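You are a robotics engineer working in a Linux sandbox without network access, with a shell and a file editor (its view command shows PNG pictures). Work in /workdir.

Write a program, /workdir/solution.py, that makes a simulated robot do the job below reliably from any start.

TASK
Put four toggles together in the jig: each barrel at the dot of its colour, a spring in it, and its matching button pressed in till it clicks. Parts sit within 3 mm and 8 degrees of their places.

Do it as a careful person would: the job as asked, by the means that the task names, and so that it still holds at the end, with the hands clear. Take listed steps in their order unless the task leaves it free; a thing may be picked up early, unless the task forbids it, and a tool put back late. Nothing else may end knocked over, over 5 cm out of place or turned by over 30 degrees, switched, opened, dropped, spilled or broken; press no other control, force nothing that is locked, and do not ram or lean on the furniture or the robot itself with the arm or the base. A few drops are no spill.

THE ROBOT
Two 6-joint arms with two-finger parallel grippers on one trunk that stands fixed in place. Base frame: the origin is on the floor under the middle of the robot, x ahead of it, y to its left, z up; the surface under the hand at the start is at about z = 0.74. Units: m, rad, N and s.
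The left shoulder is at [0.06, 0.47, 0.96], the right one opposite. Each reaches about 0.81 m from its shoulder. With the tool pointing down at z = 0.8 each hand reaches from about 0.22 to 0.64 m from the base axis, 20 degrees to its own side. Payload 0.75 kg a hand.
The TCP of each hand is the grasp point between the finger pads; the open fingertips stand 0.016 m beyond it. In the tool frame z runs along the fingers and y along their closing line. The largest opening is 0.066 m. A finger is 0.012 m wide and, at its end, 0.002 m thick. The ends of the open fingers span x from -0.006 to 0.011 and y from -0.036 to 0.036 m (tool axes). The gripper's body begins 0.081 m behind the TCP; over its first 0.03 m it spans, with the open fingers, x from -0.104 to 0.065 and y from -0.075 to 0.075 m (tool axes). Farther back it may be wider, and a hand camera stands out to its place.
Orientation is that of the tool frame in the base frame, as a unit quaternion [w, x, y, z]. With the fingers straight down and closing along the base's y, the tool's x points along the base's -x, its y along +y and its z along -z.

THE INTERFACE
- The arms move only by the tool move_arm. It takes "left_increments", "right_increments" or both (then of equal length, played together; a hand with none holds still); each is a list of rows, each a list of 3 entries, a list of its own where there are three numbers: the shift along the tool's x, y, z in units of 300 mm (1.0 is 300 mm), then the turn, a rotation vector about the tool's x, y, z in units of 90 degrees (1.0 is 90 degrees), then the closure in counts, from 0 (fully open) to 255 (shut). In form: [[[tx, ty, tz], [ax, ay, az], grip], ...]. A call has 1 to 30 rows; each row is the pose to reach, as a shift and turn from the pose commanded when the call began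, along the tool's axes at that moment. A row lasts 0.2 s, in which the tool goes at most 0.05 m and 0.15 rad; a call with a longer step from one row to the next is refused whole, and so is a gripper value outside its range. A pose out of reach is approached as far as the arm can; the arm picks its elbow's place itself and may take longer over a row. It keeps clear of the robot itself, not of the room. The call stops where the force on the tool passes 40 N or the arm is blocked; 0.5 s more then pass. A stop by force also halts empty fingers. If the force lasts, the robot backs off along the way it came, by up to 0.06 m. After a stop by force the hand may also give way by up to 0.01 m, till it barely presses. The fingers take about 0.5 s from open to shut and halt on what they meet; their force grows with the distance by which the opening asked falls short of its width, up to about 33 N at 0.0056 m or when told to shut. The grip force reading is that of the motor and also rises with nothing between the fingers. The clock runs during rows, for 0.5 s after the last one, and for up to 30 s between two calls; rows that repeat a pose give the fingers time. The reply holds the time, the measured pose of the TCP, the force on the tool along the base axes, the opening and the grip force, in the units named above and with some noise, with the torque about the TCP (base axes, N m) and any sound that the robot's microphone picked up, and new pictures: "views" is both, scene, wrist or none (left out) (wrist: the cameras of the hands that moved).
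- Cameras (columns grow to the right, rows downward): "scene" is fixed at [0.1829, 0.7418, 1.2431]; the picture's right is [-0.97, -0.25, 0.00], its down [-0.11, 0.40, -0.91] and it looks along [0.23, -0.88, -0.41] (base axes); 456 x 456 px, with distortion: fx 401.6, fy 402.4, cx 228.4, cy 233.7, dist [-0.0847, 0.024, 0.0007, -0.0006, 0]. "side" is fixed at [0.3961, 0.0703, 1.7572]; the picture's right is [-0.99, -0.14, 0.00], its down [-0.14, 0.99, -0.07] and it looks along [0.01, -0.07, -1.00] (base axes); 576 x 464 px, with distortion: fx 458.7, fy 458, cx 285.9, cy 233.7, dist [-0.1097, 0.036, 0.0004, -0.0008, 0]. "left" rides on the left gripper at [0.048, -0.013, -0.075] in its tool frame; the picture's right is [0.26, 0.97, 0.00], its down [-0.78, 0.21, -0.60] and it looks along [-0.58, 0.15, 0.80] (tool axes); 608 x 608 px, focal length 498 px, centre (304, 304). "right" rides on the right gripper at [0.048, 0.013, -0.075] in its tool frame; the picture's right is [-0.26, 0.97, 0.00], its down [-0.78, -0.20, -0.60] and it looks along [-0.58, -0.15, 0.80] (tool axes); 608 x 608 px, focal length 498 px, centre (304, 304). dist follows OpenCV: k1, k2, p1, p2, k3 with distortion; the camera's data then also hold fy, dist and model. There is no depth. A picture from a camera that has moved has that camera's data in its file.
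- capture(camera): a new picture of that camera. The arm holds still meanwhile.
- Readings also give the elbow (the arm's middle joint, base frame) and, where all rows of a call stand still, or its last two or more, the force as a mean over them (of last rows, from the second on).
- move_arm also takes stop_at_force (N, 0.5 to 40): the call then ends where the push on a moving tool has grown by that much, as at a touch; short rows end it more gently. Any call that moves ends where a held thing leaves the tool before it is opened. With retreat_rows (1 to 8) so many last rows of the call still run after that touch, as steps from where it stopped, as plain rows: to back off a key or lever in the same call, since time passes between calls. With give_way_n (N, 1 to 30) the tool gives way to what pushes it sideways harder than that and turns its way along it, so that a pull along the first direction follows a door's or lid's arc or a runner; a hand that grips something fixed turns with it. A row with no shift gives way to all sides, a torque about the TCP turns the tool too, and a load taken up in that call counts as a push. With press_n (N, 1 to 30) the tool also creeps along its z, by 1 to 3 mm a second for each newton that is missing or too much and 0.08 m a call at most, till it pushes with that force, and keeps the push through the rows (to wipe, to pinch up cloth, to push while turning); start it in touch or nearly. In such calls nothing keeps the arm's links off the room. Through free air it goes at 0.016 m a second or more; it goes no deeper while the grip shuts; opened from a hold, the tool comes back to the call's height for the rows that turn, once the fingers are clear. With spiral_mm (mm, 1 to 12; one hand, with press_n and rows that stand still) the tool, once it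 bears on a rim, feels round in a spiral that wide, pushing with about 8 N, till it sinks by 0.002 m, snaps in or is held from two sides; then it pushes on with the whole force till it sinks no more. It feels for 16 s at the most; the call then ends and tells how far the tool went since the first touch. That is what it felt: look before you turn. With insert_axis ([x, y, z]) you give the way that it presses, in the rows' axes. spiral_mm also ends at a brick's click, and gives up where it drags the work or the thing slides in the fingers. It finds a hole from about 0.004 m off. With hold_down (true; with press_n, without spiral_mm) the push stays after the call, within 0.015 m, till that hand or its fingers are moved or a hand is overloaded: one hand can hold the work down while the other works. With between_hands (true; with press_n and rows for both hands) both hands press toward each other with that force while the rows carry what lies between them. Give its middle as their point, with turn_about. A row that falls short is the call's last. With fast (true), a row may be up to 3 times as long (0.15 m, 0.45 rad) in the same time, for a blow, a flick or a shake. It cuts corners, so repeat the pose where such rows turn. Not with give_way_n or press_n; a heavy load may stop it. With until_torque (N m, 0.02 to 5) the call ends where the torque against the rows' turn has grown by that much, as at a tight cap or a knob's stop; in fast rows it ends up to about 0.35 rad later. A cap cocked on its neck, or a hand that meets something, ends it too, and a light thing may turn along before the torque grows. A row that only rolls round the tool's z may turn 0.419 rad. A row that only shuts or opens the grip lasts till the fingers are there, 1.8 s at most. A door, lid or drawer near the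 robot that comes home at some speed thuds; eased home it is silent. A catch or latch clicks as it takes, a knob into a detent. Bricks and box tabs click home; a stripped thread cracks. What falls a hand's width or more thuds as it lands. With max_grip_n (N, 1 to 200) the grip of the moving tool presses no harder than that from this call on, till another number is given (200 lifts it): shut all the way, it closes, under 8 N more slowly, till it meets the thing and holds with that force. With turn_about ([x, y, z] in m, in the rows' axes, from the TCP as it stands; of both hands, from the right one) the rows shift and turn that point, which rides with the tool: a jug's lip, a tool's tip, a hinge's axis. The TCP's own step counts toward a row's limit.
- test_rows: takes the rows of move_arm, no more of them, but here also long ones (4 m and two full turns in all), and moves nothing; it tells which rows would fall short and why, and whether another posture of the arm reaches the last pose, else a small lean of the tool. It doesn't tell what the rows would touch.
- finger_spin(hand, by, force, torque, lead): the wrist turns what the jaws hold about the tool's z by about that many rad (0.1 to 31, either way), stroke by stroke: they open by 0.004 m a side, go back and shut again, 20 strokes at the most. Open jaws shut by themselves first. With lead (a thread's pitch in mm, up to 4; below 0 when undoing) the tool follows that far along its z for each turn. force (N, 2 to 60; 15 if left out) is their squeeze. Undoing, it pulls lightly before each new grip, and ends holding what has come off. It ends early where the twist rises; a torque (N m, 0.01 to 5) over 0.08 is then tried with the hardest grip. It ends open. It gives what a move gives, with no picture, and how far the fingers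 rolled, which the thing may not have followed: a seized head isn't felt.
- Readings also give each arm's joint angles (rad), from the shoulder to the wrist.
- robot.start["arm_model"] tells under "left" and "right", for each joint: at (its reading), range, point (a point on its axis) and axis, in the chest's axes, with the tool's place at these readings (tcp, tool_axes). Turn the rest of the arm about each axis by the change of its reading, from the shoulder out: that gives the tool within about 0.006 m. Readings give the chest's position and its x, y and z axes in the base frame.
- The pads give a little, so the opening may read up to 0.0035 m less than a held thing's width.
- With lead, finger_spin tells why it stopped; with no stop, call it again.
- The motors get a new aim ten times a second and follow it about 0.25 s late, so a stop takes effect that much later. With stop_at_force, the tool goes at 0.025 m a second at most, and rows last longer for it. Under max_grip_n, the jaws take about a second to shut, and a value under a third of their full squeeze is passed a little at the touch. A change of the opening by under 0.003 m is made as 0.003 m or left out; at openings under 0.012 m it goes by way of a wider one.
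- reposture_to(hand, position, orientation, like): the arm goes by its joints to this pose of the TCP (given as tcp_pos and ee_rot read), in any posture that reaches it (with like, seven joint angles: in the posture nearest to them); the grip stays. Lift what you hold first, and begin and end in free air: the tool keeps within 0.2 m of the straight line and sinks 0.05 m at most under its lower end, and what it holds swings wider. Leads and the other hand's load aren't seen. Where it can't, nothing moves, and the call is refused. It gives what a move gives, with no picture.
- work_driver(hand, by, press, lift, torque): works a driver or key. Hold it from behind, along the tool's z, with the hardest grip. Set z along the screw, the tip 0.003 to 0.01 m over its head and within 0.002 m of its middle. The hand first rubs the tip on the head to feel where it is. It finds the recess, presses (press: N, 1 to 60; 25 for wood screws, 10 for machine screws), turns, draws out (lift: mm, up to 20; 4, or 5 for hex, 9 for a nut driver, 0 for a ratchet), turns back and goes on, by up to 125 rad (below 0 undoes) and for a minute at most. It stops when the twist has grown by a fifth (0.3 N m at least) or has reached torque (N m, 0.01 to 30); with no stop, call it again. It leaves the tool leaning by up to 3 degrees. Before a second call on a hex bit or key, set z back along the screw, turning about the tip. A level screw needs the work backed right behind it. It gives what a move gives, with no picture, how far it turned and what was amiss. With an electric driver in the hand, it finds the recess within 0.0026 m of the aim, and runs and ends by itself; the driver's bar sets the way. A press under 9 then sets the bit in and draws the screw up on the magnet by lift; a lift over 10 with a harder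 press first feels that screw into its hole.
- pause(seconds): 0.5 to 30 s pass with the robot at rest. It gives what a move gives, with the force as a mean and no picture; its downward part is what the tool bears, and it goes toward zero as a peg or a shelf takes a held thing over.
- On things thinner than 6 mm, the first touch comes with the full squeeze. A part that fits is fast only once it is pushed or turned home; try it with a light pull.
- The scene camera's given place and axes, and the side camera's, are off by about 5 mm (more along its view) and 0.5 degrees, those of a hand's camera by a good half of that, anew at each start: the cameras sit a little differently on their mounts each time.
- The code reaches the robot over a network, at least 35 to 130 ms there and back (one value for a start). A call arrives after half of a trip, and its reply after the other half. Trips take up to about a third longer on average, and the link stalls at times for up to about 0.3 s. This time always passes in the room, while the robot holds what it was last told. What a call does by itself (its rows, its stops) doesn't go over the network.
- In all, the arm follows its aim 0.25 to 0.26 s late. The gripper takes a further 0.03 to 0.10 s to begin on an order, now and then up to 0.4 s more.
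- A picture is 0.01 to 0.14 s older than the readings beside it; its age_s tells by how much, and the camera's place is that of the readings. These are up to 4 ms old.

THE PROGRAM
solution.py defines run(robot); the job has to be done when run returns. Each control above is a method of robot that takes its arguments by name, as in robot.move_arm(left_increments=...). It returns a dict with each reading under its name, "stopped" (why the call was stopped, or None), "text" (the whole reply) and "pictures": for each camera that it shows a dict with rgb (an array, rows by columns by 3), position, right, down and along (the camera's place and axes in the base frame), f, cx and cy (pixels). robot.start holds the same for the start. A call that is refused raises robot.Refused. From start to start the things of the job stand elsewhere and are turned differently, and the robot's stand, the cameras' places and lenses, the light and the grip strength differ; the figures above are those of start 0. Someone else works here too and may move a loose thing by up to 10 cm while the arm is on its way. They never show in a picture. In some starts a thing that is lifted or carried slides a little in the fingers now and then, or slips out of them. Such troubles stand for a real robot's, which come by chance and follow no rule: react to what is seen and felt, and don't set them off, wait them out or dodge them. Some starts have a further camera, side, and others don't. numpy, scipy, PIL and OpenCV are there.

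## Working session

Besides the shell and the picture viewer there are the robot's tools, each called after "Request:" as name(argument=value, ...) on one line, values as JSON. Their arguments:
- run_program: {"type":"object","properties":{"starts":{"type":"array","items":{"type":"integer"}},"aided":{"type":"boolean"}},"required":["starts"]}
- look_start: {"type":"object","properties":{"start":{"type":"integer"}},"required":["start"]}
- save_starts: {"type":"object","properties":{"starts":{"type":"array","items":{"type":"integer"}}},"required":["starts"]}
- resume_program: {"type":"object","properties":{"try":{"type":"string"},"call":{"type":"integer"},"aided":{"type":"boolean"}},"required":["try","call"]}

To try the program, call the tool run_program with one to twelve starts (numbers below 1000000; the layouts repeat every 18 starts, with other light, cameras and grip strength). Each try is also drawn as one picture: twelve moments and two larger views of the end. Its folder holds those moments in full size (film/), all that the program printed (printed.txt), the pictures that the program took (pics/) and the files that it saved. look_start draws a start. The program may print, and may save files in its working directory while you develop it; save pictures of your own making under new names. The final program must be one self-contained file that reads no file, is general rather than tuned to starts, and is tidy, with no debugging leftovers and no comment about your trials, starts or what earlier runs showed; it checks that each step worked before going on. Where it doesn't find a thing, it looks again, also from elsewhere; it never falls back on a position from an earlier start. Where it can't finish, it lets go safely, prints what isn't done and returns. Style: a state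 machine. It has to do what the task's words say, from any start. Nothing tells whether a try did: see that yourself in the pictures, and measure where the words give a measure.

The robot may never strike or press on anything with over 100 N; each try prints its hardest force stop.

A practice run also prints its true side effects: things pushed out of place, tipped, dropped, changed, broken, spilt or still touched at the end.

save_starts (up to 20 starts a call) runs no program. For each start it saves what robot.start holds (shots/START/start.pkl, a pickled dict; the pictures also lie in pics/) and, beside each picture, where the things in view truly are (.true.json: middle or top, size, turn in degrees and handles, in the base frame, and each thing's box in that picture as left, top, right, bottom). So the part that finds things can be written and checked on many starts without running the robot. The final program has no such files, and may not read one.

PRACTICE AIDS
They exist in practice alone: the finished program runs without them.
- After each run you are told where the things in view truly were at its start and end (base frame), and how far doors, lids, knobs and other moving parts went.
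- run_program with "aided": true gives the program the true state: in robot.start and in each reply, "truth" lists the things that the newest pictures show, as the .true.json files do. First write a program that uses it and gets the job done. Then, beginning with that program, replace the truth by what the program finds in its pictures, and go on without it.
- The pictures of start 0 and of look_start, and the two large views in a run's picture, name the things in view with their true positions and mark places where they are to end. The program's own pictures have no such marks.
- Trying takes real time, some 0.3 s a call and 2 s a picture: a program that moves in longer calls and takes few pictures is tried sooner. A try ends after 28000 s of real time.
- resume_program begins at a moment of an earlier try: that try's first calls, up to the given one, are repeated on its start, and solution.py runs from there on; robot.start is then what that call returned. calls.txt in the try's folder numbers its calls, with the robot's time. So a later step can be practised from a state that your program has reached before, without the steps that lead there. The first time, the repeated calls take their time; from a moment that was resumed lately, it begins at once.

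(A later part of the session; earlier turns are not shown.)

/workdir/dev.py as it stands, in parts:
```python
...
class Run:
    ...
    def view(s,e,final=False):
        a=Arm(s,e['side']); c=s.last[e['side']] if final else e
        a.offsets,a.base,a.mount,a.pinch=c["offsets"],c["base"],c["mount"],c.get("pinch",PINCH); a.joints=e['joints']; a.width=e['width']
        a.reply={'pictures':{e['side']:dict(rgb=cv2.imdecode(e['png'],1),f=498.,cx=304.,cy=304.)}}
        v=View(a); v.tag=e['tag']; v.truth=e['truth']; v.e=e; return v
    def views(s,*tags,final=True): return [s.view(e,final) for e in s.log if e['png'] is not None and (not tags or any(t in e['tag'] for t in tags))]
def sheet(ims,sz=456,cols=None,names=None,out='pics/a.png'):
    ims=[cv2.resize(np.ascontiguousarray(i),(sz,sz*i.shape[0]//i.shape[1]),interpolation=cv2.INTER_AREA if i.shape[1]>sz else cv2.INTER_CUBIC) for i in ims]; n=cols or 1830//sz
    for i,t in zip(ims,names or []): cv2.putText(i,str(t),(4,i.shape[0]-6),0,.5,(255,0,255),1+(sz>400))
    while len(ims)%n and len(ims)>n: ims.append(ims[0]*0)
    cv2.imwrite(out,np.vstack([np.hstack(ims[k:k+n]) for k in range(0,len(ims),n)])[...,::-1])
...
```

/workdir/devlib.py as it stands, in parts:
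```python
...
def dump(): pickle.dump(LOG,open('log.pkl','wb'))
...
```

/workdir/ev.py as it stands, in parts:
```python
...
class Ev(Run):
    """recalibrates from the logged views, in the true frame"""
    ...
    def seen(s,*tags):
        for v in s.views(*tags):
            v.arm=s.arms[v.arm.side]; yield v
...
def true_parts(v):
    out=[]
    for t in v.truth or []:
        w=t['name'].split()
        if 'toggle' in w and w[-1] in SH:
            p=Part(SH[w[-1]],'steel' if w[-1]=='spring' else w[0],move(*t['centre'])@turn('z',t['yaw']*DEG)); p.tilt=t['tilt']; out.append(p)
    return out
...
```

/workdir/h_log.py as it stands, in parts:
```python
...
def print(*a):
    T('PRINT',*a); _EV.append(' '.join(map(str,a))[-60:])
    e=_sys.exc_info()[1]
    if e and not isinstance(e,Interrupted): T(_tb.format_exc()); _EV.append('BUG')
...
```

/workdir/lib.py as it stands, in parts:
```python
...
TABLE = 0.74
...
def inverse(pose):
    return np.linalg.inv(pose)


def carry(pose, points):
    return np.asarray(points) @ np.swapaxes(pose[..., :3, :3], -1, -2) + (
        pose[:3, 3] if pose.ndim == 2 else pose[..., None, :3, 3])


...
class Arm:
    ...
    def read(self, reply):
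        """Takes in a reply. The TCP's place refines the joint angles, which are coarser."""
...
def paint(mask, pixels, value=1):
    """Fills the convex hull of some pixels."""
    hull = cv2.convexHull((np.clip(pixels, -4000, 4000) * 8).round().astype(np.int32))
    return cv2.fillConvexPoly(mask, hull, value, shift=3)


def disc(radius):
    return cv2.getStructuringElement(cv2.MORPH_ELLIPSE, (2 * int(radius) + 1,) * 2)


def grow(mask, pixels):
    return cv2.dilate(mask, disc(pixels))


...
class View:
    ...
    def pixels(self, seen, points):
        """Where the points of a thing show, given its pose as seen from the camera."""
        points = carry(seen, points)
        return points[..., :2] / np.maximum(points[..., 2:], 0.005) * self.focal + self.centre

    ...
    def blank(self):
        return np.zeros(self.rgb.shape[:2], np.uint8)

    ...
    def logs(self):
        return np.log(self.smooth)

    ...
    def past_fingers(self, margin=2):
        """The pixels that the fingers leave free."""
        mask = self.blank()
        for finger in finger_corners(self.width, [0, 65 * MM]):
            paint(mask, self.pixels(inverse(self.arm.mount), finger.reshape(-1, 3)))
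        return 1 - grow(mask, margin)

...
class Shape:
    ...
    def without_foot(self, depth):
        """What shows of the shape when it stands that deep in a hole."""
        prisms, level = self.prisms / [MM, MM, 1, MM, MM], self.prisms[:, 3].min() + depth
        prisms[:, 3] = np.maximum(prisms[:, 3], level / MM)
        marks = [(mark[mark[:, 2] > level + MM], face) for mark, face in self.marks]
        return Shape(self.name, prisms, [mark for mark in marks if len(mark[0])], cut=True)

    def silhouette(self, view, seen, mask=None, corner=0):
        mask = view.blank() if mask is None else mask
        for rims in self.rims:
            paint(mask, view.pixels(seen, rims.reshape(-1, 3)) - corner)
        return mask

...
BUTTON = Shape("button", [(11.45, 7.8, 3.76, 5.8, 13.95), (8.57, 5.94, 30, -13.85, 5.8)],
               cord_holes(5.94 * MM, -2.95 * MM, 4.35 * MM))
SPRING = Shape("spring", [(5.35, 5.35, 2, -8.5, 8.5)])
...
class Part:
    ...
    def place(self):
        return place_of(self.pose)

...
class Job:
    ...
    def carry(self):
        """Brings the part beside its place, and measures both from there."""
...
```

```bash
cd /workdir && cat src/70_job.py
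```

```text
# ---------------------------------------------------------------- the job

class State(enum.Enum):
    """Each state is a method of Job that gives the next state."""
    CALIBRATE = "calibrate"
    CHOOSE = "choose"
    SURVEY = "survey"
    EXAMINE = "examine"
    REACH = "reach"
    GRASP = "grasp"
    CARRY = "carry"
    INSERT = "insert"
    PRESS = "press"
    VERIFY = "verify"
    PUSH_HOME = "push_home"
    SET_DOWN = "set_down"
    RECOVER = "recover"
    INSPECT = "inspect"
    FINISH = "finish"
    DONE = "done"


TASKS = [(shape, slot) for shape in (BARREL, SPRING, BUTTON) for slot in range(4)]
GOOD = 0.72  # the least score of a part seen from close by
NUDGES = np.array([(0, 0), (0, 0), (1, 0), (-1, 0), (0, 1.2), (0, -1.2), (2, 0), (-2, 0)]) * MM
MOST_GRASPS, MOST_SURVEYS, MOST_STOPS = 12, 8, 30  # for each task, and for the whole job


class Job:
    def __init__(self, robot):
        self.arms = [Arm(robot, "left"), Arm(robot, "right")]
        self.arm = self.scene = self.task = self.part = self.step = self.look = None
        self.held = None  # the part's pose in the hand
        self.correction = np.eye(4)  # from where the jig is thought to be to where the camera now sees it
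        self.grasps, self.surveys, self.pushes = (collections.Counter() for _ in range(3))
        self.rejected = []  # sightings that a closer look did not bear out

    def run(self):
        state, stops = State.CALIBRATE, 0
        while state is not State.DONE:
            try:
                state = getattr(self, state.value)()
            except Exception as reason:
                print(f"The step '{state.value}' ended early: {reason}")
                stops += 1
                state = State.RECOVER if stops < MOST_STOPS else State.FINISH

    # ---- moving and looking

    def use(self, arm):
        """Makes one arm the working one, with the other out of its way."""
        for other in self.arms:
            if other is not arm and self.arm in (other, None):
                self.arm = other
                self.travel(move(0.32, 0.5 * other.outward, 1.0) @ pointing(0, 0), opening=FULL_OPENING)
        self.arm = arm

    def travel(self, hand, **options):
        """Takes the working hand to a pose, over whatever is in between."""
        arm, goal = self.arm, self.arm.joints_for(hand)
        if not np.isfinite(arm.strain(goal)):
            raise Interrupted("the pose is out of reach")
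        if arm.adrift:
            arm.anchor()
        opening, without, load = max(arm.opening, options.get("opening", 0)), [], None
        if self.held is not None:
            without, load = [self.part], carry(self.held, grid(*[(-1, 0, 1)] * 3) * self.part.shape.half)
        routes = []
        for lift in (0, 0.01, 0.02, 0.03, 0.05, 0.08, 0.12):
            up, over = (arm.joints_for(move(z=lift) @ arm.hand_at(joints)) for joints in (arm.aim, goal))
            if np.isfinite([up, over]).all():
                across = [up] + arm.between(up, over)
                hands = arm.hand_at(np.array(across))
                gap = self.scene.room(hands, opening, without, load, TABLE + 26 * MM).min() if self.scene else 1
                path = arm.between(arm.aim, up) + across + arm.between(over, goal, 15 * MM)
                routes.append((min(gap, 14 * MM), -lift, path))
        arm.sag, arm.trim = arm.sag - 0.25 * arm.trim, np.zeros(6)
        return arm.follow(max(routes, key=lambda route: route[:2])[2], **options)

    def look_at(self, target, height, yaws, tilts, merit=None):
        """A view of a target, best with the first of the yaws and tilts (degrees); None if the arm gets to none."""
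        arm, (yaw, tilt) = self.arm, grid(yaws, tilts).T
        hands = arm.facing(np.asarray(target), height, pointing(yaw * DEG, tilt * DEG))
        costs = arm.strain(arm.joints_for(hands)) + np.abs(yaw - yaws[0]) / 60 + np.abs(tilt - tilts[0]) / 40
        if self.scene:
            costs[self.scene.room(hands, FULL_OPENING) < 10 * MM] = np.inf
        if merit:
            costs -= [merit(hand @ arm.mount) if np.isfinite(cost) else 0 for hand, cost in zip(hands, costs)]
        for index in np.argsort(costs)[:5]:
            if np.isfinite(costs[index]) and arm.can_reach([arm.joints_for(hands[index])]):
                return self.travel(hands[index], opening=FULL_OPENING, look=True)
        return None

    def look_around(self, target, height, turns):
        """Views of a target from some directions, given in degrees from the arm's own."""
        ahead = np.arctan2(*(target - self.arm.shoulder)[1::-1]) / DEG
        views = (self.look_at(target, height, ahead + angle * np.array([1, 0.75, 1.25, 0.5]), (20, 10, 30, 0, 40, 50))
                 for angle in turns)
        return filter(None, views)

    def sweep(self, round_):
        """Views of the working arm's half of the table; each round looks from elsewhere."""
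        side = self.arm.outward
        x, yaw, height = [(0.41, 95, 0.27), (0.36, 50, 0.22), (0.48, 70, 0.2), (0.33, 110, 0.22)][round_ % 4]
        middle = self.scene.jig[1, 3] if self.scene else -0.05
        views = [self.look_at([x, middle + side * y, TABLE], height, -side * (yaw + np.array([0, -20, 20, -40])),
                              (0, 10, 20, 30, 40)) for y in (0.27, 0.16, 0.05)]
        return list(filter(None, views))

    # ---- finding things

    def calibrate(self):
        """Finds the jig, calibrates each arm on it, and lists the parts."""
        views, jigs, sighted = [], [], []
        for arm in self.arms:
            self.use(arm)
            own, found = [], None
            for round_ in range(4):
                own += self.sweep(round_)
                found = next(filter(None, map(spot_jig, own)), None)
                if found or self.scene:
                    break
            if not (found or self.scene):
                print("The jig was not found.")
                return State.FINISH
            self.scene = Scene(*found) if found else self.scene
            sighted.append(self.study_jig(own))
            if sighted[-1] is None:
                print(f"The {arm.side} arm could not be calibrated on the jig.")
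                return State.FINISH
            views += own
            jigs.append(self.scene.jig)
        self.scene.jig = jig_between(self.arms, jigs)
        for arm, sightings in zip(self.arms, sighted):
            calibrate(arm, self.scene.jig, sightings)
        self.take_stock(views, fallen=False)
        self.scene.find_card()
        return State.CHOOSE

    def study_jig(self, views):
        """Looks at the jig from many sides till the arm's calibration fits. Gives the sightings, or None."""
        arm, scene, seen = self.arm, self.scene, []
        postures = calibration_postures(arm, scene.jig, 14)
        for batch, least, tolerance in ((postures[:7], 6, 1 * MM), (postures[7:], 4, 2.5 * MM)):
            while batch:
                joints = batch.pop(int(norm(np.array(batch) - arm.aim).argmin()))
                if arm.can_reach([joints]):
                    view = self.travel(arm.hand_at(joints), look=True)
                    seen.append((view, jig_in(view, scene.jig, scene.order)))
            mount = measure_mount(views + [view for view, _ in seen])
            arm.mount = arm.mount if mount is None else mount
            good = [sighting for sighting in seen if sighting[1] is not None]
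            if len(good) >= least and calibrate(arm, scene.jig, good) < tolerance:
                return good
        return None

    def take_stock(self, views, fallen):
        """Lists anew the loose parts that are still needed; fallen allows for any pose, and on the jig too."""
        scene = self.scene
        needed = collections.Counter((task[0], scene.material(*task)) for task in TASKS if task not in scene.seated)
        materials = sorted({material for _, material in needed})

        def plausible(spot, on_wood):
            return fallen if scene.on_jig(spot) else on_wood and spot[0] > 0.15 and abs(spot[1]) < 0.6

        found = merge([part for view in views for part in parts_in(view, scene.free_in(view), materials, fallen, plausible)])
        for part in found:
            doubts = len(alike_near(part, self.rejected, 12 * MM))
            part.sure &= not (doubts or fallen and (part.score < 0.8 or scene.on_jig(part.place)))
            part.score -= 0.12 * doubts
        scene.views, scene.loose = views, []
        for part in best_first(found):
            if needed[part.shape, part.material] > 0 and part.score > 0.4:
                needed[part.shape, part.material] -= 1
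                scene.loose.append(part)

    def survey(self):
        """Looks for the loose parts again: where the last one was, then all over the table."""
        views = list(self.look_around(self.part.place * [1, 1, 0] + [0, 0, TABLE], 0.14, (-45, 45))) if self.part else []
        for arm in sorted(self.arms, key=lambda arm: arm is not self.arm):
            self.use(arm)
            views += self.sweep(self.surveys[self.task])
        self.surveys[self.task] += 1
        self.take_stock(views, fallen=True)
        return State.CHOOSE

    def examine(self):
        """Looks at a part of unknown pose from several sides."""
        scene, part, looks = self.scene, self.part, []
        for arm in sorted(self.arms, key=lambda arm: norm(arm.shoulder - part.place)):
            if len(looks) < 2:
                self.use(arm)
                looks += [(view, scene.free_in(view, part)) for view in self.look_around(part.place, 60 * MM, (-70, 0, 70))]
        found = identify(looks, part) if len(looks) > 1 else replace(part, score=0.0)
        if found.score < GOOD:
            return self.reject()
        part.pose, part.sunk, part.score, part.sure = found.pose, found.sunk, found.score, True
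        return State.CHOOSE

    def reject(self):
        self.rejected.append(replace(self.part))
        return State.SURVEY

    # ---- taking a part

    def open_tasks(self):
        seated = self.scene.seated
        return [task for task, before in zip(TASKS, [None] * 4 + TASKS)
                if task not in seated and (before is None or before in seated)
                and self.grasps[task] < MOST_GRASPS and self.surveys[task] < MOST_SURVEYS]

    def in_the_way(self):
        """The parts that the hand needn't keep off: its own, and those that it goes into."""
        return [self.part] + [part for (_, slot), part in self.scene.seated.items() if slot == self.task[1]]

    def choose(self):
        """Picks the next part to fit, and a way to move it."""
        scene, tasks = self.scene, self.open_tasks()
        if not tasks:
            return State.INSPECT
        self.task = shape, slot = tasks[0]
        release = move(z=SPRING_DROP if shape is SPRING else 0) @ scene.seat(shape, slot)
        parts = [part for part in scene.loose if (part.shape, part.material) == (shape, scene.material(shape, slot))]
        for part in sorted(best_first(parts), key=lambda part: not (part.sure and part.upright)):
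            self.part = part
            if not part.sure:
                return State.EXAMINE
            for step in scene.routes(self.arms, part, release, self.in_the_way()):
                arm, first, last = step.arm, step.start @ step.grasp.hand, step.goal @ step.grasp.hand
                self.use(arm)
                if all(arm.can_reach(arm.joints_for(np.array([aside(arm, hand), hand])))
                       for aside, hand in ((standoff, first), (lookout, last))):
                    self.grasps[self.task] += 1
                    part.pose, self.step = step.start, step
                    return State.REACH
        return State.SURVEY

    def reach(self):
        """Goes over the part and measures it afresh; someone may have moved it."""
        arm, part, grasp = self.arm, self.part, self.step.grasp
        view = self.travel(standoff(arm, part.pose @ grasp.hand), opening=grasp.width + FINGER_ROOM, look=True)
        self.look = view, self.scene.free_in(view, part)
        angles = (0,) if part.shape is SPRING and part.upright else (0, -10, 10)
        found = locate(*self.look, [part.moved(rotation=(0, 0, angle * DEG)) for angle in angles], 14 * MM)
        if found.score < GOOD:
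            return self.reject()
        change = step_of(inverse(part.pose) @ found.pose)
        part.pose = found.pose
        return State.GRASP if norm(change[:3]) < 10 * MM and norm(change[3:]) < 10 * DEG else State.CHOOSE

    def grasp(self):
        """Brings the fingers around the part, checks that they are, shuts them and lifts it."""
        arm, part, grasp = self.arm, self.part, self.step.grasp
        for _ in range(3):
            arm.settle(part.pose @ grasp.hand, 1 * MM, 3)
            view = arm.stay(look=True)
            look = view, self.scene.free_in(view, part)
            found = locate(*look, [part], 6 * MM)
            if found.score < GOOD - 0.05:
                arm.rise(35 * MM)
                return self.reject()
            part.pose = found.pose
            if norm(place_of(part.pose @ grasp.hand) - place_of(view.hand)) < 1.8 * MM:
                break
        arm.stay(4, opening=0)
        if abs(arm.width + MM - grasp.width) > 2.5 * MM:
            arm.stay(3, opening=grasp.width + FINGER_ROOM)
            arm.rise(35 * MM)
            return self.reject()
        gripped = inverse(view.hand) @ part.pose @ grasp.hand
        pitch = np.arctan2(gripped[0, 2], gripped[2, 2])
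        self.held = move(gripped[0, 3], 0, gripped[2, 3]) @ turn("y", pitch) @ inverse(grasp.hand)
        self.scene.loose.remove(part)
        arm.rise(20 * MM)
        return State.CARRY if self.step.final else State.SET_DOWN

    # ---- putting it in

    def holding(self):
        return self.held is not None and self.arm.width > self.step.grasp.width - 4 * MM

    def check_hold(self, view):
        """Measures where the part now sits in the fingers. Gives how far its foot has moved."""
        if not self.holding():
            raise Interrupted("the part has left the fingers")
        foot = self.foot()
        held, share = in_fingers(view, self.part, self.held)
        self.held = held if share > (0.3 if self.part.shape is SPRING else 0.45) else self.held
        return norm(self.foot() - foot)

    def foot(self):
        """The end of the held part that goes first, in the hand."""
        return carry(self.held, [0, 0, -self.part.shape.half[2] * np.sign(self.step.goal[2, 2])])

    def hand_over_seat(self, height):
        """The hand's pose that puts the part's foot at a height over the rim, turned as planned."""
        shape, slot = self.task
        alike = self.scene.seat(shape, slot) @ SYMMETRIES[shape]
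        seat = alike[np.einsum("nij,ij->n", alike[:, :3, :3], self.step.goal[:3, :3]).argmax()]
        return self.correction @ move(z=ENTRY_DEPTH[shape] + height) @ seat @ inverse(self.held)

    def can_leave(self, hand):
        """Whether the part, as it sits in the fingers, can be let go with the hand at a pose."""
        postures = self.arm.joints_for(np.array([hand, move(z=20 * MM) @ hand, lookout(self.arm, hand)]))
        gap = self.scene.room(hand, self.step.grasp.width + FINGER_ROOM - 4 * MM, self.in_the_way())
        return np.isfinite(self.arm.strain(postures)).all() and gap > -1.5 * MM

    def carry(self):
        """Brings the part beside its place, and measures both from there."""
        arm, scene, (shape, slot) = self.arm, self.scene, self.task
        self.correction = np.eye(4)
        if not self.can_leave(self.hand_over_seat(-8 * MM)):
            return State.SET_DOWN
        view = self.travel(lookout(arm, self.hand_over_seat(3 * MM)), look=True)
        self.check_hold(view)
        past_part = 1 - grow(shape.silhouette(view, inverse(arm.mount) @ self.held), 5)
        if shape is BARREL:
            self.correction = pocket_error(view, scene.free_in(view, dots=False) & past_part, scene.jig, slot)
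        else:
            self.measure_barrel(view, past_part)
        return State.INSERT

    def measure_barrel(self, view, free=1):
        barrel = self.scene.seated[BARREL, self.task[1]]
        found = locate(view, self.scene.free_in(view, barrel) & free, [barrel], 3 * MM)
        if found.score > GOOD and norm(found.place - barrel.place) < 5 * MM:
            barrel.pose = found.pose
        return barrel

    def insert(self):
        """Lowers the part into its pocket or barrel; where it lands on the rim, lifts it and aims anew."""
        arm, shape = self.arm, self.task[0]
        for nudge in (move(*offset) for offset in NUDGES):
            for _ in range(3):
                if not self.can_leave(self.hand_over_seat(-8 * MM)):
                    arm.rise(15 * MM)
                    return State.SET_DOWN
                arm.settle(nudge @ self.hand_over_seat(3 * MM), 0.5 * MM, 6, self.foot())
                if self.check_hold(arm.stay(look=True)) < 0.8 * MM:
                    break
            if all(arm.lower(nudge @ self.hand_over_seat(depth)) < 4.5 * MM for depth in (-2 * MM, -5 * MM, -8 * MM)):
                if shape is BUTTON:
                    return State.PRESS
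                if shape is BARREL:
                    arm.lower(self.hand_over_seat(-POCKET_DEPTH), force=2)
                self.let_go()
                return State.VERIFY
            self.check_hold(arm.rise(10 * MM, look=True))
        return State.SET_DOWN

    def press_till_click(self, hand):
        for force in (4, 10, 16, 22, 28):
            if not self.arm.clicked:
                self.arm.lower(hand, force)

    def press(self):
        """Pushes the button home, harder each time, till it clicks."""
        self.arm.clicked = False
        self.press_till_click(self.hand_over_seat(-ENTRY_DEPTH[BUTTON]))
        self.let_go()
        return State.VERIFY

    def let_go(self):
        arm = self.arm
        arm.follow([arm.joints], rest=0)
        self.part.pose, self.held = arm.hand @ self.held, None
        arm.stay(3, opening=self.step.grasp.width + FINGER_ROOM - 4 * MM)
        arm.rise(16 * MM)

    def set_down(self):
        """Stands the part on a free spot of the table, for a new grasp."""
        arm, part, step = self.arm, self.part, self.step
        for _ in range(3):
            if step.final or not self.can_leave(step.goal @ inverse(self.held)):
                step.goal, step.final = self.scene.best_rest(arm, part, self.held, step.grasp.width), False
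            view = self.travel(lookout(arm, move(z=15 * MM) @ step.goal @ inverse(self.held)), look=True)
            self.check_hold(view)
            if self.can_leave(step.goal @ inverse(self.held)):
                break
        hand = step.goal @ inverse(self.held)
        arm.settle(move(z=4 * MM) @ hand, 2 * MM, 1)
        arm.lower(hand, force=3)
        self.let_go()
        part.pose, part.sunk, part.sure = step.goal, 0.0, True
        self.scene.loose.append(part)
        return State.CHOOSE

    # ---- checking

    def seen_in_place(self, shape, slot):
        """The barrel, or with BUTTON the whole toggle, as it is seen to stand in its place; or None."""
        scene, seat = self.scene, self.scene.seat(shape, slot)
        expected = Part(TOGGLE if shape is BUTTON else BARREL, scene.order[slot], seat,
                        0.0 if shape is BUTTON else POCKET_HIDES)
        own = [part for (_, other), part in scene.seated.items() if other == slot]
        for view in self.look_around(expected.place, 55 * MM, np.array([45, 0, 70]) * self.arm.outward):
            found = locate(view, scene.free_in(view, expected, own), [expected], 4 * MM)
            if found.score > GOOD + 0.05 and norm(found.place - expected.place) < 4 * MM:
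                return found
        return None

    def spring_in_barrel(self):
        """Whether a spring is seen deep in the barrel."""
        arm, barrel = self.arm, self.scene.seated[BARREL, self.task[1]]

        def inside(camera):
            return into_barrel(place_of(inverse(barrel.pose) @ camera))

        for yaws in ((0, 15, -15, 30, 45), (90, 75, 60, 105)):
            view = self.look_at(barrel.place + [0, 0, 12 * MM], 35 * MM, -arm.outward * np.array(yaws),
                                (0, -10, 10, 20, 30, 40), lambda camera: min(len(inside(camera)), 30) / 6)
            if view and steel_share(view, self.measure_barrel(view).pose, inside(view.camera)) > 0.06:
                return True
        return False

    def verify(self):
        """Looks whether the part is where it belongs."""
        scene, part, (shape, slot) = self.scene, self.part, self.task
        if shape is SPRING:
            found = replace(part, pose=scene.seat(shape, slot)) if self.spring_in_barrel() else None
        else:
            found = self.seen_in_place(shape, slot)
        if found is None:
            return State.SURVEY
        if shape is BUTTON and not self.arm.clicked and self.pushes[self.task] < 2:
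            return State.PUSH_HOME
        part.pose, part.sunk = found.pose, {BARREL: POCKET_HIDES, SPRING: 0.0, BUTTON: ENTRY_DEPTH[BUTTON]}[shape]
        scene.seated[self.task] = part
        return State.CHOOSE

    def push_home(self):
        """Presses with the shut fingertips on a button that sits in its barrel, but was not heard to click."""
        seat = self.scene.seat(*self.task)
        self.pushes[self.task] += 1
        step = cheapest(step for *_, step in self.scene.steps(self.arms, BUTTON, [seat], [seat], self.in_the_way()))[0]
        self.use(step.arm)
        hand = step.goal @ step.grasp.hand
        tips = finger_corners(0, [0]).reshape(-1, 3)
        tip = tips[carry(hand, tips)[:, 2].argmin()] * [1, 0, 1]
        hand = move(*(carry(seat, [0, 0, BUTTON.half[2]]) - carry(hand, tip))) @ hand
        self.travel(move(z=30 * MM) @ hand, opening=0)
        self.arm.settle(move(z=8 * MM) @ hand, 1 * MM, 4, tip)
        self.arm.clicked = False
        self.press_till_click(hand)
        self.arm.rise(25 * MM)
        return State.VERIFY

    def recover(self):
        """After a step that ended early: gets clear, and goes on with the part if it is still held."""
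        arm, scene = self.arm, self.scene
        arm.stay(2)
        if self.holding():
            self.check_hold(arm.rise(25 * MM, look=True))
            return State.CARRY if self.step.final else State.SET_DOWN
        if self.held is not None:
            self.part.pose, self.held = arm.hand @ self.held, None
        arm.rise(30 * MM)
        if not (scene and scene.views):
            return State.CALIBRATE
        near_seat = self.part and self.task not in scene.seated and norm(
            (self.part.place - place_of(scene.seat(*self.task)))[:2]) < 20 * MM
        return State.VERIFY if near_seat else State.SURVEY

    def inspect(self):
        """Looks once more at each finished toggle."""
        for slot in range(4):
            if (BUTTON, slot) in self.scene.seated and not self.seen_in_place(BUTTON, slot):
                del self.scene.seated[BUTTON, slot]
        return State.SURVEY if self.open_tasks() else State.FINISH

    def finish(self):
        """Puts down what is still held, takes the hands clear and tells how it went."""
        for action in (self.set_down, self.let_go):
                if self.held is not None:
                    action()
            self.use(None)
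        seated, order = (self.scene.seated, self.scene.order) if self.scene else ({}, COLOURS)
        missing = [f"the {shape.name} of the {order[slot]} toggle" for shape, slot in TASKS if (shape, slot) not in seated]
        print("Not done: " + ", ".join(missing) + "." if missing else "All four toggles are put together.")
        return State.DONE


def run(robot):
    Job(robot).run()
```

```bash
cd /workdir && cat h_log.py build.py dev.py ev.py; ls runs
```

```text
import pickle as _pk, time as _tm, builtins as _b, traceback as _tb, sys as _sys
np.set_printoptions(precision=1,suppress=True,linewidth=200)
_LIMIT=900; _SURVEYS=4
LOG=[]; TAG=['']; _T0=_tm.time(); _F=open('trace.txt','w'); _J=[None]; _N=[0]; _EV=[]
def T(*a): _b.print(*a,file=_F,flush=True)
def print(*a):
    T('PRINT',*a); _EV.append(' '.join(map(str,a))[-60:])
    e=_sys.exc_info()[1]
    if e and not isinstance(e,Interrupted): T(_tb.format_exc()); _EV.append('BUG')
def _world():
    j=_J[0]; L=[t for t in j.arms[0].robot.start.get('truth') or [] if t['name']=='oval cord lock']
    return j.scene.jig@move(-(.038+L[0]['centre'][0]),-(.272+L[0]['centre'][1]),-JIG_TOP) if L else np.eye(4)
def _truth(reply,name,P):
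    L=[t for t in reply.get('truth') or [] if t['name'].replace('toggle ','')==name.replace('toggle','button')]
    if not L: return '-'
    W=_world(); t=min(L,key=lambda t:norm(carry(W,t['centre'])-place_of(P)))
    return 'err%s dy%.0f tt%d'%(((place_of(P)-carry(W,t['centre']))*1e3).round(1),0 if name=='spring' else ((np.arctan2(P[1,0],P[0,0])-np.arctan2(W[1,0],W[0,0]))/DEG-t['yaw']+90)%180-90,t['tilt'])
def _ps(P): return '%s y%.0f t%.0f'%((place_of(P)*1e3).round(1),np.arctan2(P[1,0],P[0,0])/DEG,np.arccos(np.clip(P[2,2],-1,1))/DEG)
_follow=Arm.follow
def _f(self,path,**kw):
    try: return _follow(self,path,**kw)
    except Interrupted as e:
        T('INTERRUPTED',TAG[0],e,_ps(self.hand),[l for l in self.reply['text'].split('\n') if not l.startswith(('left_','right_','chest'))]); raise
    finally:
        j=_J[0]; heard=[l for l in self.reply['text'].split('\n') if l.startswith('heard')]
        if heard: T('   ',heard)
        pic=kw.get('look') and self.reply.get('pictures')
        LOG.append(dict(tag=TAG[0],side=self.side,joints=self.joints,aim=self.aim,command=self.command,heading=self.heading,trim=self.trim,width=self.width,force=self.reply[self.side+'_ft_force'],offsets=self.offsets,base=self.base,mount=self.mount,pinch=self.pinch,
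            held=j and j.held,part=j and j.part and (j.part.shape.name,j.part.material,j.part.pose,j.part.sunk),call=_N[0],
            seated=j and j.scene and {(k[0].name,k[1]):(p.material,p.pose,p.sunk) for k,p in j.scene.seated.items()},loose=j and j.scene and [(p.shape.name,p.material,p.pose,p.sunk) for p in j.scene.loose],
            time=self.reply['time'],truth=self.reply.get('truth'),png=cv2.imencode('.png',np.asarray(self.reply['pictures'][self.side]['rgb']))[1] if pic else None))
Arm.follow=_f
def _wrap(owner,name,show):
    f=getattr(owner,name) if owner else globals()[name]
    def g(*a,**k):
        r=f(*a,**k); s=show(r,*a,**k)
        if s: T('   ',name,s)
        return r
    setattr(owner,name,g) if owner else globals().__setitem__(name,g)
_quiet=lambda:TAG[0].split(':')[-1] in('calibrate','survey','examine')
_show=lambda r,v:'%s %s k%.0f s%.2f | %s'%(r,_ps(r.pose),r.sunk*1e3,r.score,_truth(v.arm.reply,str(r),r.pose))
_wrap(Arm,'settle',lambda r,a,*x,**k:'%s'%(r*1e3))
_wrap(Arm,'lower',lambda r,a,h,force=0,**k:'F%d miss %s force %s'%(force,(place_of(a.hand)-place_of(h))*1e3,np.array(a.reply[a.side+'_ft_force'])))
_wrap(Arm,'can_reach',lambda r,a,p:not r and 'NO')
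_wrap(None,'locate',lambda r,v,*a,**k:not _quiet() and _show(r,v))
_wrap(None,'identify',lambda r,l,p:'n%d '%len(l)+_show(r,l[-1][0]))
_wrap(None,'in_fingers',lambda r,v,p,h:'d %s s%.2f w%.1f | %s'%(step_of(r[0]@inverse(h))*([1e3]*3+[57.3]*3),r[1],v.width*1e3,_truth(v.arm.reply,str(p),v.hand@r[0])))
_wrap(None,'steel_share',lambda r,v,p,q:'%.3f n%d'%(r,len(q)))
_wrap(None,'calibrate',lambda r,a,j,s:'%s n%d %.2f off %s base %s'%(a.side,len(s),r*1e3,a.offsets/DEG,a.base*1e3))
_wrap(None,'measure_mount',lambda r,v:r is None and 'FAILED')
_wrap(Job,'take_stock',lambda r,j,*a,**k:'; '.join('%s %s %.2f%s%s'%(str(p)[0]+p.shape.name[:2],(p.place[:2]*1e3).astype(int),p.score,'' if p.upright else ' L','' if p.sure else '?') for p in j.scene.loose))
_wrap(Scene,'find_card',lambda r,s:'%.3f jig %s'%(s.card,_ps(s.jig)))
class _Limit(BaseException): pass
def _state(name):
    f=getattr(Job,name)
    def g(j):
        _J[0]=j; TAG[0]=('%s%d:'%(j.task[0].name[:2],j.task[1]) if j.task else '')+name
        if name!='choose': T(TAG[0],'call',_N[0],'real %.0f'%(_tm.time()-_T0))
        if name in('survey','recover','set_down','examine','push_home'): _EV.append(TAG[0])
        if _tm.time()-_T0>_LIMIT or sum(e.endswith(':survey') for e in _EV)>_SURVEYS: raise _Limit()
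        r=f(j)
        if name=='choose' and r is State.REACH:
            h,g=j.step.start@j.step.grasp.hand,j.step.goal@j.step.grasp.hand; yaw=lambda h:np.arctan2(-h[0,1],h[1,1])/DEG; tilt=lambda h:np.arcsin(h[2,0])/-DEG
            T('== %s slot %d %s cost %.1f yaw %.0f>%.0f tilt %.0f>%.0f w%.0f %s'%(j.part,j.task[1],j.step.arm.side,j.step.cost,yaw(h),yaw(g),tilt(h),tilt(g),j.step.grasp.width*1e3,'' if j.step.final else 'VIA '+_ps(j.step.goal)))
        return r
    setattr(Job,name,g)
for _s in State:
    if _s is not State.DONE: _state(_s.value)
class _Count:
    def __init__(s,r): s._r=r; s.start=r.start
    def __getattr__(s,n):
        f=getattr(s._r,n)
        def g(**k): _N[0]+=1; return f(**k)
        return g if n in('move_arm','reposture_to','test_rows','pause','capture') else f
_run=run
def run(robot):
    try: _run(_Count(robot))
    except _Limit: _EV.append('LIMIT')
    finally:
        j=_J[0]; sc=j and j.scene
        _pk.dump(dict(log=LOG,start={k:v for k,v in robot.start.items() if k!='pictures'},found=sc and (sc.jig,sc.order),card=sc and sc.card),open('log.pkl','wb'))
        _b.print('real %.0f'%(_tm.time()-_T0),' | '.join(_EV)[-500:])
import glob,sys
s=''.join(open(f).read() for f in sorted(glob.glob('src/*.py'))).rstrip()+'\n'
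open('lib.py','w').write(s)
for h in sys.argv[1:]: s+='\n\n'+open(h).read()
open('solution.py','w').write(s); compile(s,'solution.py','exec'); print(len(s.split('\n')),'lines')
import pickle,glob,sys
from lib import *
np.set_printoptions(precision=4,suppress=True,linewidth=200)
class Run:
    def __init__(s,name):
        s.name=name if '_' in name else sorted(glob.glob(f'runs/*_start{name}'))[-1][5:]
        s.d=pickle.load(open(f'runs/{s.name}/log.pkl','rb')); s.log=s.d['log']; s.start=s.d['start']
        s.last={e['side']:e for e in s.log}
    def view(s,e,final=False):
        a=Arm(s,e['side']); c=s.last[e['side']] if final else e
        a.offsets,a.base,a.mount,a.pinch=c["offsets"],c["base"],c["mount"],c.get("pinch",PINCH); a.joints=e['joints']; a.width=e['width']
        a.reply={'pictures':{e['side']:dict(rgb=cv2.imdecode(e['png'],1),f=498.,cx=304.,cy=304.)}}
        v=View(a); v.tag=e['tag']; v.truth=e['truth']; v.e=e; return v
    def views(s,*tags,final=True): return [s.view(e,final) for e in s.log if e['png'] is not None and (not tags or any(t in e['tag'] for t in tags))]
def sheet(ims,sz=456,cols=None,names=None,out='pics/a.png'):
    ims=[cv2.resize(np.ascontiguousarray(i),(sz,sz*i.shape[0]//i.shape[1]),interpolation=cv2.INTER_AREA if i.shape[1]>sz else cv2.INTER_CUBIC) for i in ims]; n=cols or 1830//sz
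    for i,t in zip(ims,names or []): cv2.putText(i,str(t),(4,i.shape[0]-6),0,.5,(255,0,255),1+(sz>400))
    while len(ims)%n and len(ims)>n: ims.append(ims[0]*0)
    cv2.imwrite(out,np.vstack([np.hstack(ims[k:k+n]) for k in range(0,len(ims),n)])[...,::-1])
def dots(im,uv,col=(255,0,255),k=1,r=1):
    for p in np.reshape(uv,(-1,2)):
        if np.abs(p).max()<2000: cv2.circle(im,(int(round(((p[0]+.5)*k-.5)*8)),int(round(((p[1]+.5)*k-.5)*8))),int(8*r),col,-1,cv2.LINE_AA,3)
    return im
def outline(im,mask,col=(0,255,255)):
    cv2.drawContours(im,cv2.findContours(mask.astype('u1'),cv2.RETR_LIST,cv2.CHAIN_APPROX_NONE)[0],-1,col,1); return im
if __name__=='__main__':
    r=Run(sys.argv[1]); V=r.views(*sys.argv[3:]); sheet([v.rgb for v in V],int(sys.argv[2]),names=[v.tag for v in V])
from dev import *
import lib
class Ev(Run):
    """recalibrates from the logged views, in the true frame"""
    def __init__(s,name):
        super().__init__(name); s.arms={}; jig,s.order=s.d['found']
        L=[t for t in s.start['truth'] if t['name']=='oval cord lock'][0]
        s.jig=move(.038+L['centre'][0],.272+L['centre'][1],JIG_TOP); s.fit={}
        for side in('left','right'):
            V=[v for v in s.views('find_jig','calibrate') if v.arm.side==side]; a=V[0].arm
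            for v in V: v.arm=a
            m=measure_mount(V); a.mount=a.mount if m is None else m
            S=[(v,jig_in(v,jig,s.order)) for v in V[3:]]; S=[x for x in S if x[1] is not None]
            s.fit[side]=(len(S),round(calibrate(a,s.jig,S)*1e3,2),(a.base*1e3).round(1)); s.arms[side]=a
        s.W=s.jig@inverse(jig)
    def seen(s,*tags):
        for v in s.views(*tags):
            v.arm=s.arms[v.arm.side]; yield v
SH={'barrel':BARREL,'button':BUTTON,'spring':SPRING}
def true_parts(v):
    out=[]
    for t in v.truth or []:
        w=t['name'].split()
        if 'toggle' in w and w[-1] in SH:
            p=Part(SH[w[-1]],'steel' if w[-1]=='spring' else w[0],move(*t['centre'])@turn('z',t['yaw']*DEG)); p.tilt=t['tilt']; out.append(p)
    return out
def scene_of(r,e):
    jig,order=r.d['found']; sc=Scene(jig,order); sc.card=r.d.get('card') or .1
    for (n,k),(m,p,s) in (e['seated'] or {}).items(): sc.seated[SH[n],k]=Part(SH[n],m,p,s)
    sc.loose=[Part(SH[n],m,p,s) for n,m,p,s in e['loose'] or []]
    return sc
def groups(r,tag):
    G=[];last=None
    for e in r.log:
        if tag in e['tag']:
            if last!=e['tag']: G.append([])
            if e['png'] is not None: G[-1].append(r.view(e))
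        last=e['tag']
    return G
def draw(v,p,sz=360,half=None,k=None):
    seen=inverse(v.camera)@p.pose; half=half or int(.03*498/seen[2,3]); c=v.pixels(seen,np.zeros(3)).clip(0,608).round()
    im=cv2.resize(cv2.getRectSubPix(v.rgb,(2*half,2*half),tuple(map(float,c-.5))),(sz,sz),interpolation=2)
    return dots(im,v.pixels(seen,p.shown.edges(seen)[:,:3])-c+half,(255,0,255),sz/half/2)
def ps(P): return '%s y%.0f t%.0f'%((place_of(P)*1e3).round(1),np.arctan2(P[1,0],P[0,0])/DEG,np.arccos(np.clip(P[2,2],-1,1))/DEG)
002_start0
003_start0
004_start0
004_start3
004_start7
005_start0
006_start0
007_start0
008_start0
008_start6
008_start7
009_start7
010_start7
010_start8
011_start0
011_start8
012_start0
012_start1
012_start2
012_start3
012_start4
012_start5
```

```bash
cd /workdir && python3 build.py h_log.py && cat > t36.py <<'E'
from ev import *
import pickle
out={}
for name in ['012_start0','012_start1','012_start2','012_start3','012_start4','012_start5','011_start8','010_start7','008_start6']:
    try: r=Ev(name)
    except Exception as e: print(name,e); continue
    S=collections.defaultdict(list)
    for v in r.seen():
        P=[p for p in true_parts(v) if p.tilt<5]; fr=inverse(v.camera); free=v.past_fingers(6)
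        sil=[(p,(p.shape.without_foot(0.0045) if p.shape is BUTTON else p.shape).silhouette(v,fr@p.pose)) for p in P if (fr@p.pose)[2,3]>.03]
        allm=v.blank()
        for p,m in sil: allm|=m
        for p,m in sil:
            if p.shape is SPRING or p.place[2]>.7605: continue
            o=v.blank()
            for q,n in sil:
                if q is not p: o|=n
            d=(fr@p.pose)[2,3]
            m=cv2.erode(m,disc(max(2,.002*498/d)))&free&(1-grow(o,4))
            px=v.logs[m>0]
            if len(px): S[v.arm.side,p.material].append(px[np.random.permutation(len(px))[:400]])
        tab=paint(v.blank(),v.pixels(fr,[[.25,-.2,TABLE],[.25,.2,TABLE],[.40,.2,TABLE],[.40,-.2,TABLE]])) if (carry(fr,[[.25,-.2,TABLE],[.25,.2,TABLE],[.40,.2,TABLE],[.40,-.2,TABLE]])[:,2]>.02).all() else v.blank()
        px=v.logs[(free&(1-grow(allm,12)))>0]
        S[v.arm.side,'bg'].append(px[np.random.permutation(len(px))[:1500]])
    out[name]={k:np.vstack(x) for k,x in S.items()}
    print(name,r.fit)
pickle.dump(out,open('colours.pkl','wb'))
E
python3 t36.py && cat > t37.py <<'E'
from dev import *
out=pickle.load(open('colours.pkl','rb'))
C={'red':(255,0,0),'yellow':(200,170,0),'green':(0,170,0),'blue':(0,0,255),'bg':(120,120,120)}
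ims=[];names=[]
for name,S in out.items():
  for side in('left','right'):
    im=np.full((360,360,3),255,'u1'); f=lambda a,b:np.c_[(a+1.6)*80,(2.0-b)*80].astype(int).clip(0,359)
    for k in np.arange(-2,3,.5):
        x=f(np.array([k]),np.array([k]))[0]; im[:,x[0]]=215 if k else 120; im[x[1],:]=215 if k else 120
    for m in('bg','red','yellow','green','blue'):
        if (side,m) in S:
            p=S[side,m]; p=p[p.max(1)>np.log(24)]; p=p[np.random.permutation(len(p))[:(20000 if m=='bg' else 4000)]]; u=f(p[:,0]-p[:,1],p[:,2]-p[:,1]); im[u[:,1],u[:,0]]=C[m]
    ims.append(im);names.append(name+side[0])
sheet(ims,360,5,names)
E
python3 t37.py
```

```text
Shell command timed out.
Tool interaction exceeded 880.0 seconds.
```

View /workdir/pics/a.png

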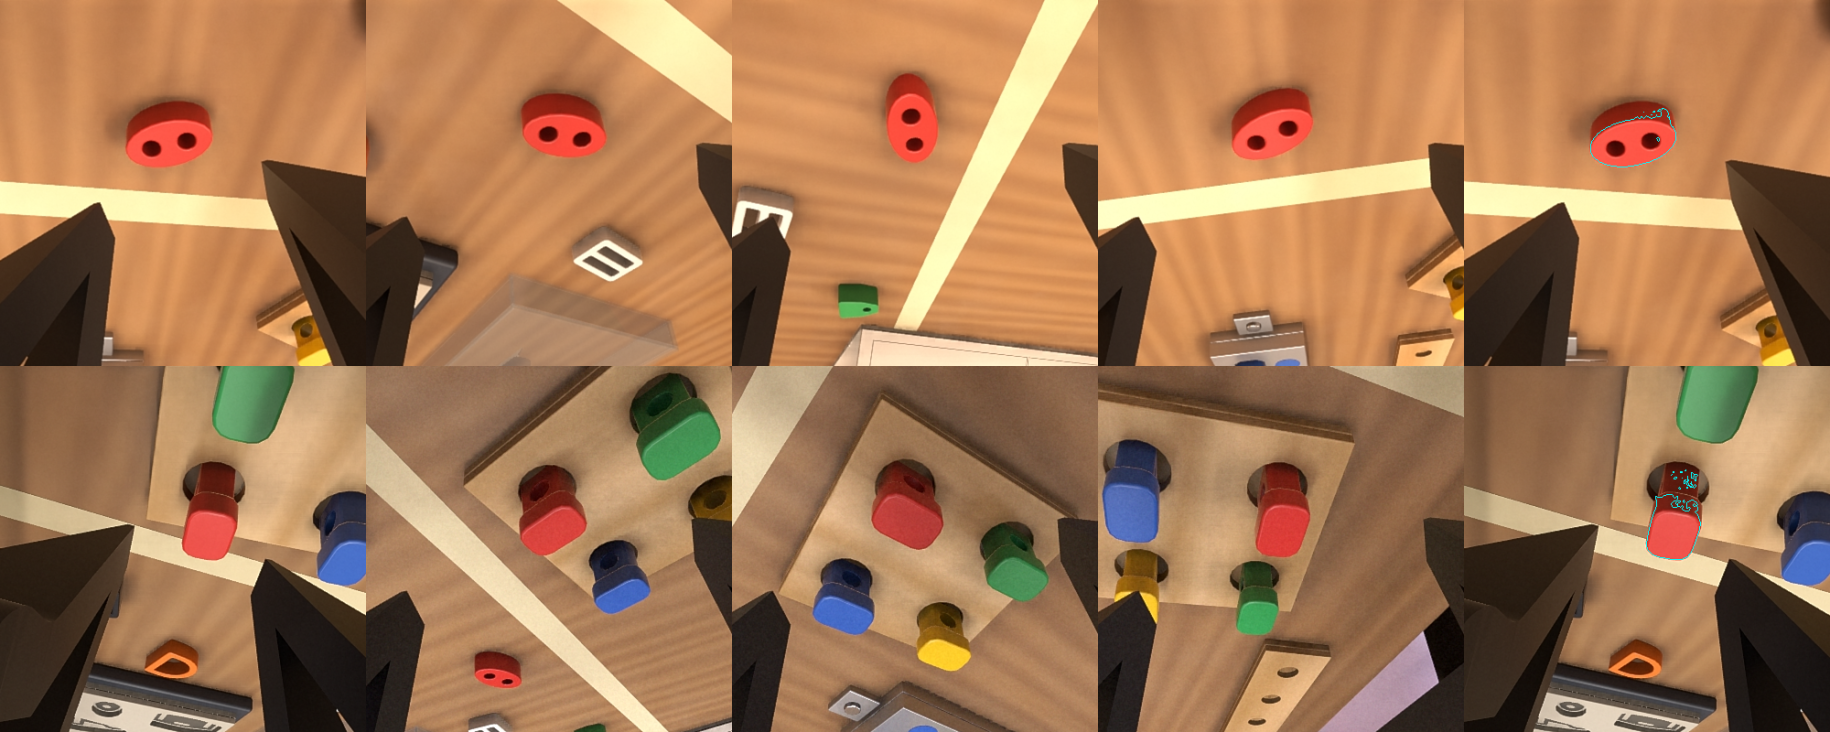

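```bash

```

```text
(no output)
```

```bash
cd /workdir; nproc; free -g; ps aux --sort=-%cpu | head -8; ls -la runs/012_start*/log.pkl colours.pkl
```

```text
2
               total        used        free      shared  buff/cache   available
Mem:               3           0           3           0           0           3
Swap:              0           0           0
USER       PID %CPU %MEM    VSZ   RSS TTY      STAT START   TIME COMMAND
root        51  9.0  0.0      0     0 ?        S    04:57  12:50 [kswapd0]
root         1  0.4  0.3  67612 13224 ?        S<Ll 04:57   0:40 /process_api --firecracker-init --addr 0.0.0.0:2024 --max-ws-buffer-size 32768 --block-local-connections --log-vsock-port 5002 --control-vsock-port 5001 --listen-vsock-port 2024 --tcp-readiness-only --auth-required
root      3074  0.2  0.0      0     0 ?        I    07:02   0:02 [kworker/0:1-virtio_vsock]
root      2967  0.2  0.0      0     0 ?        I    07:01   0:02 [kworker/1:0-virtio_vsock]
root       353  0.2  0.0      0     0 ?        I<   04:57   0:18 [kworker/1:1H-kblockd]
root      3234  0.0  0.0      0     0 ?        I    07:18   0:00 [kdamond.0]
-rw-r--r-- 1 agent agent 48028737 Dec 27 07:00 runs/012_start0/log.pkl
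-rw-r--r-- 1 agent agent 56639531 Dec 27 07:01 runs/012_start1/log.pkl
-rw-r--r-- 1 agent agent 49780032 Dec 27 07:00 runs/012_start2/log.pkl
-rw-r--r-- 1 agent agent 63281343 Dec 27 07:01 runs/012_start3/log.pkl
-rw-r--r-- 1 agent agent 49028514 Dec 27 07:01 runs/012_start4/log.pkl
-rw-r--r-- 1 agent agent 59626270 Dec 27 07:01 runs/012_start5/log.pklls: cannot access 'colours.pkl': No such file or directory
```

```bash
cd /workdir && python3 - <<'E'
s=open('ev.py').read()
s=s.replace("""        for v in s.views(*tags):
            v.arm=s.arms[v.arm.side]; yield v""","""        for k,e in enumerate(s.log):
            if e['png'] is not None and (not tags or any(t in e['tag'] for t in tags)):
                v=s.view(e); v.arm=s.arms[v.arm.side]; yield v
                if k%8==0: gc.collect()""").replace("import lib","import lib,gc")
open('ev.py','w').write(s)
E
sed -i 's/^    print(name,r.fit)/    print(name,r.fit,flush=True); del r; gc.collect()/' t36.py
cat > t37.py <<'E'
from dev import *
out=pickle.load(open('colours.pkl','rb'))
C={'red':(255,0,0),'yellow':(200,170,0),'green':(0,170,0),'blue':(0,0,255),'bg':(120,120,120)}
ims=[];names=[]
for name,S in out.items():
  for side in('left','right'):
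    im=np.full((360,360,3),255,'u1'); f=lambda a,b:np.c_[(a+1.6)*80,(2.0-b)*80].astype(int).clip(0,359)
    for k in np.arange(-2,3,.5):
        x=f(np.array([k]),np.array([k]))[0]; im[:,x[0]]=215 if k else 120; im[x[1],:]=215 if k else 120
    for m in('bg','red','yellow','green','blue'):
        if (side,m) in S:
            p=S[side,m]; p=p[p.max(1)>np.log(24)]; p=p[np.random.permutation(len(p))[:(20000 if m=='bg' else 4000)]]; u=f(p[:,0]-p[:,1],p[:,2]-p[:,1]); im[u[:,1],u[:,0]]=C[m]
    ims.append(im);names.append(name+side[0])
sheet(ims,360,5,names)
E
time timeout 500 python3 t36.py && timeout 60 python3 t37.py
```

```text
012_start0 {'left': (7, np.float64(0.47), array([-5.4,  1.6,  3. ])), 'right': (11, np.float64(0.41), array([-7.3, -0.9,  1.1]))}
012_start1 {'left': (12, np.float64(0.32), array([-3.1, -1. ,  0.3])), 'right': (7, np.float64(0.14), array([-2.3,  0.8,  1. ]))}
012_start2 {'left': (7, np.float64(0.17), array([0.7, 1.3, 1.8])), 'right': (7, np.float64(0.48), array([ 4.8, -2.3,  1.6]))}
012_start3 {'left': (7, np.float64(0.52), array([-0.6,  2.2,  0.4])), 'right': (13, np.float64(0.38), array([ 8.2, -4.3,  3. ]))}
012_start4 list index out of range
012_start5 {'left': (7, np.float64(0.34), array([-3.9, -3.1,  2.8])), 'right': (7, np.float64(0.24), array([-1. , -1.8,  1.5]))}
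011_start8 {'left': (12, np.float64(0.3), array([ 6. , -1.5,  0.1])), 'right': (7, np.float64(0.34), array([-2. , -0.7,  1.7]))}
010_start7 {'left': (7, np.float64(0.22), array([-2.8,  0.1,  3. ])), 'right': (7, np.float64(0.52), array([ 7.9, -2.7,  1.1]))}
008_start6 list index out of range
real	1m2.229s
user	0m59.202s
sys	0m1.599s
```

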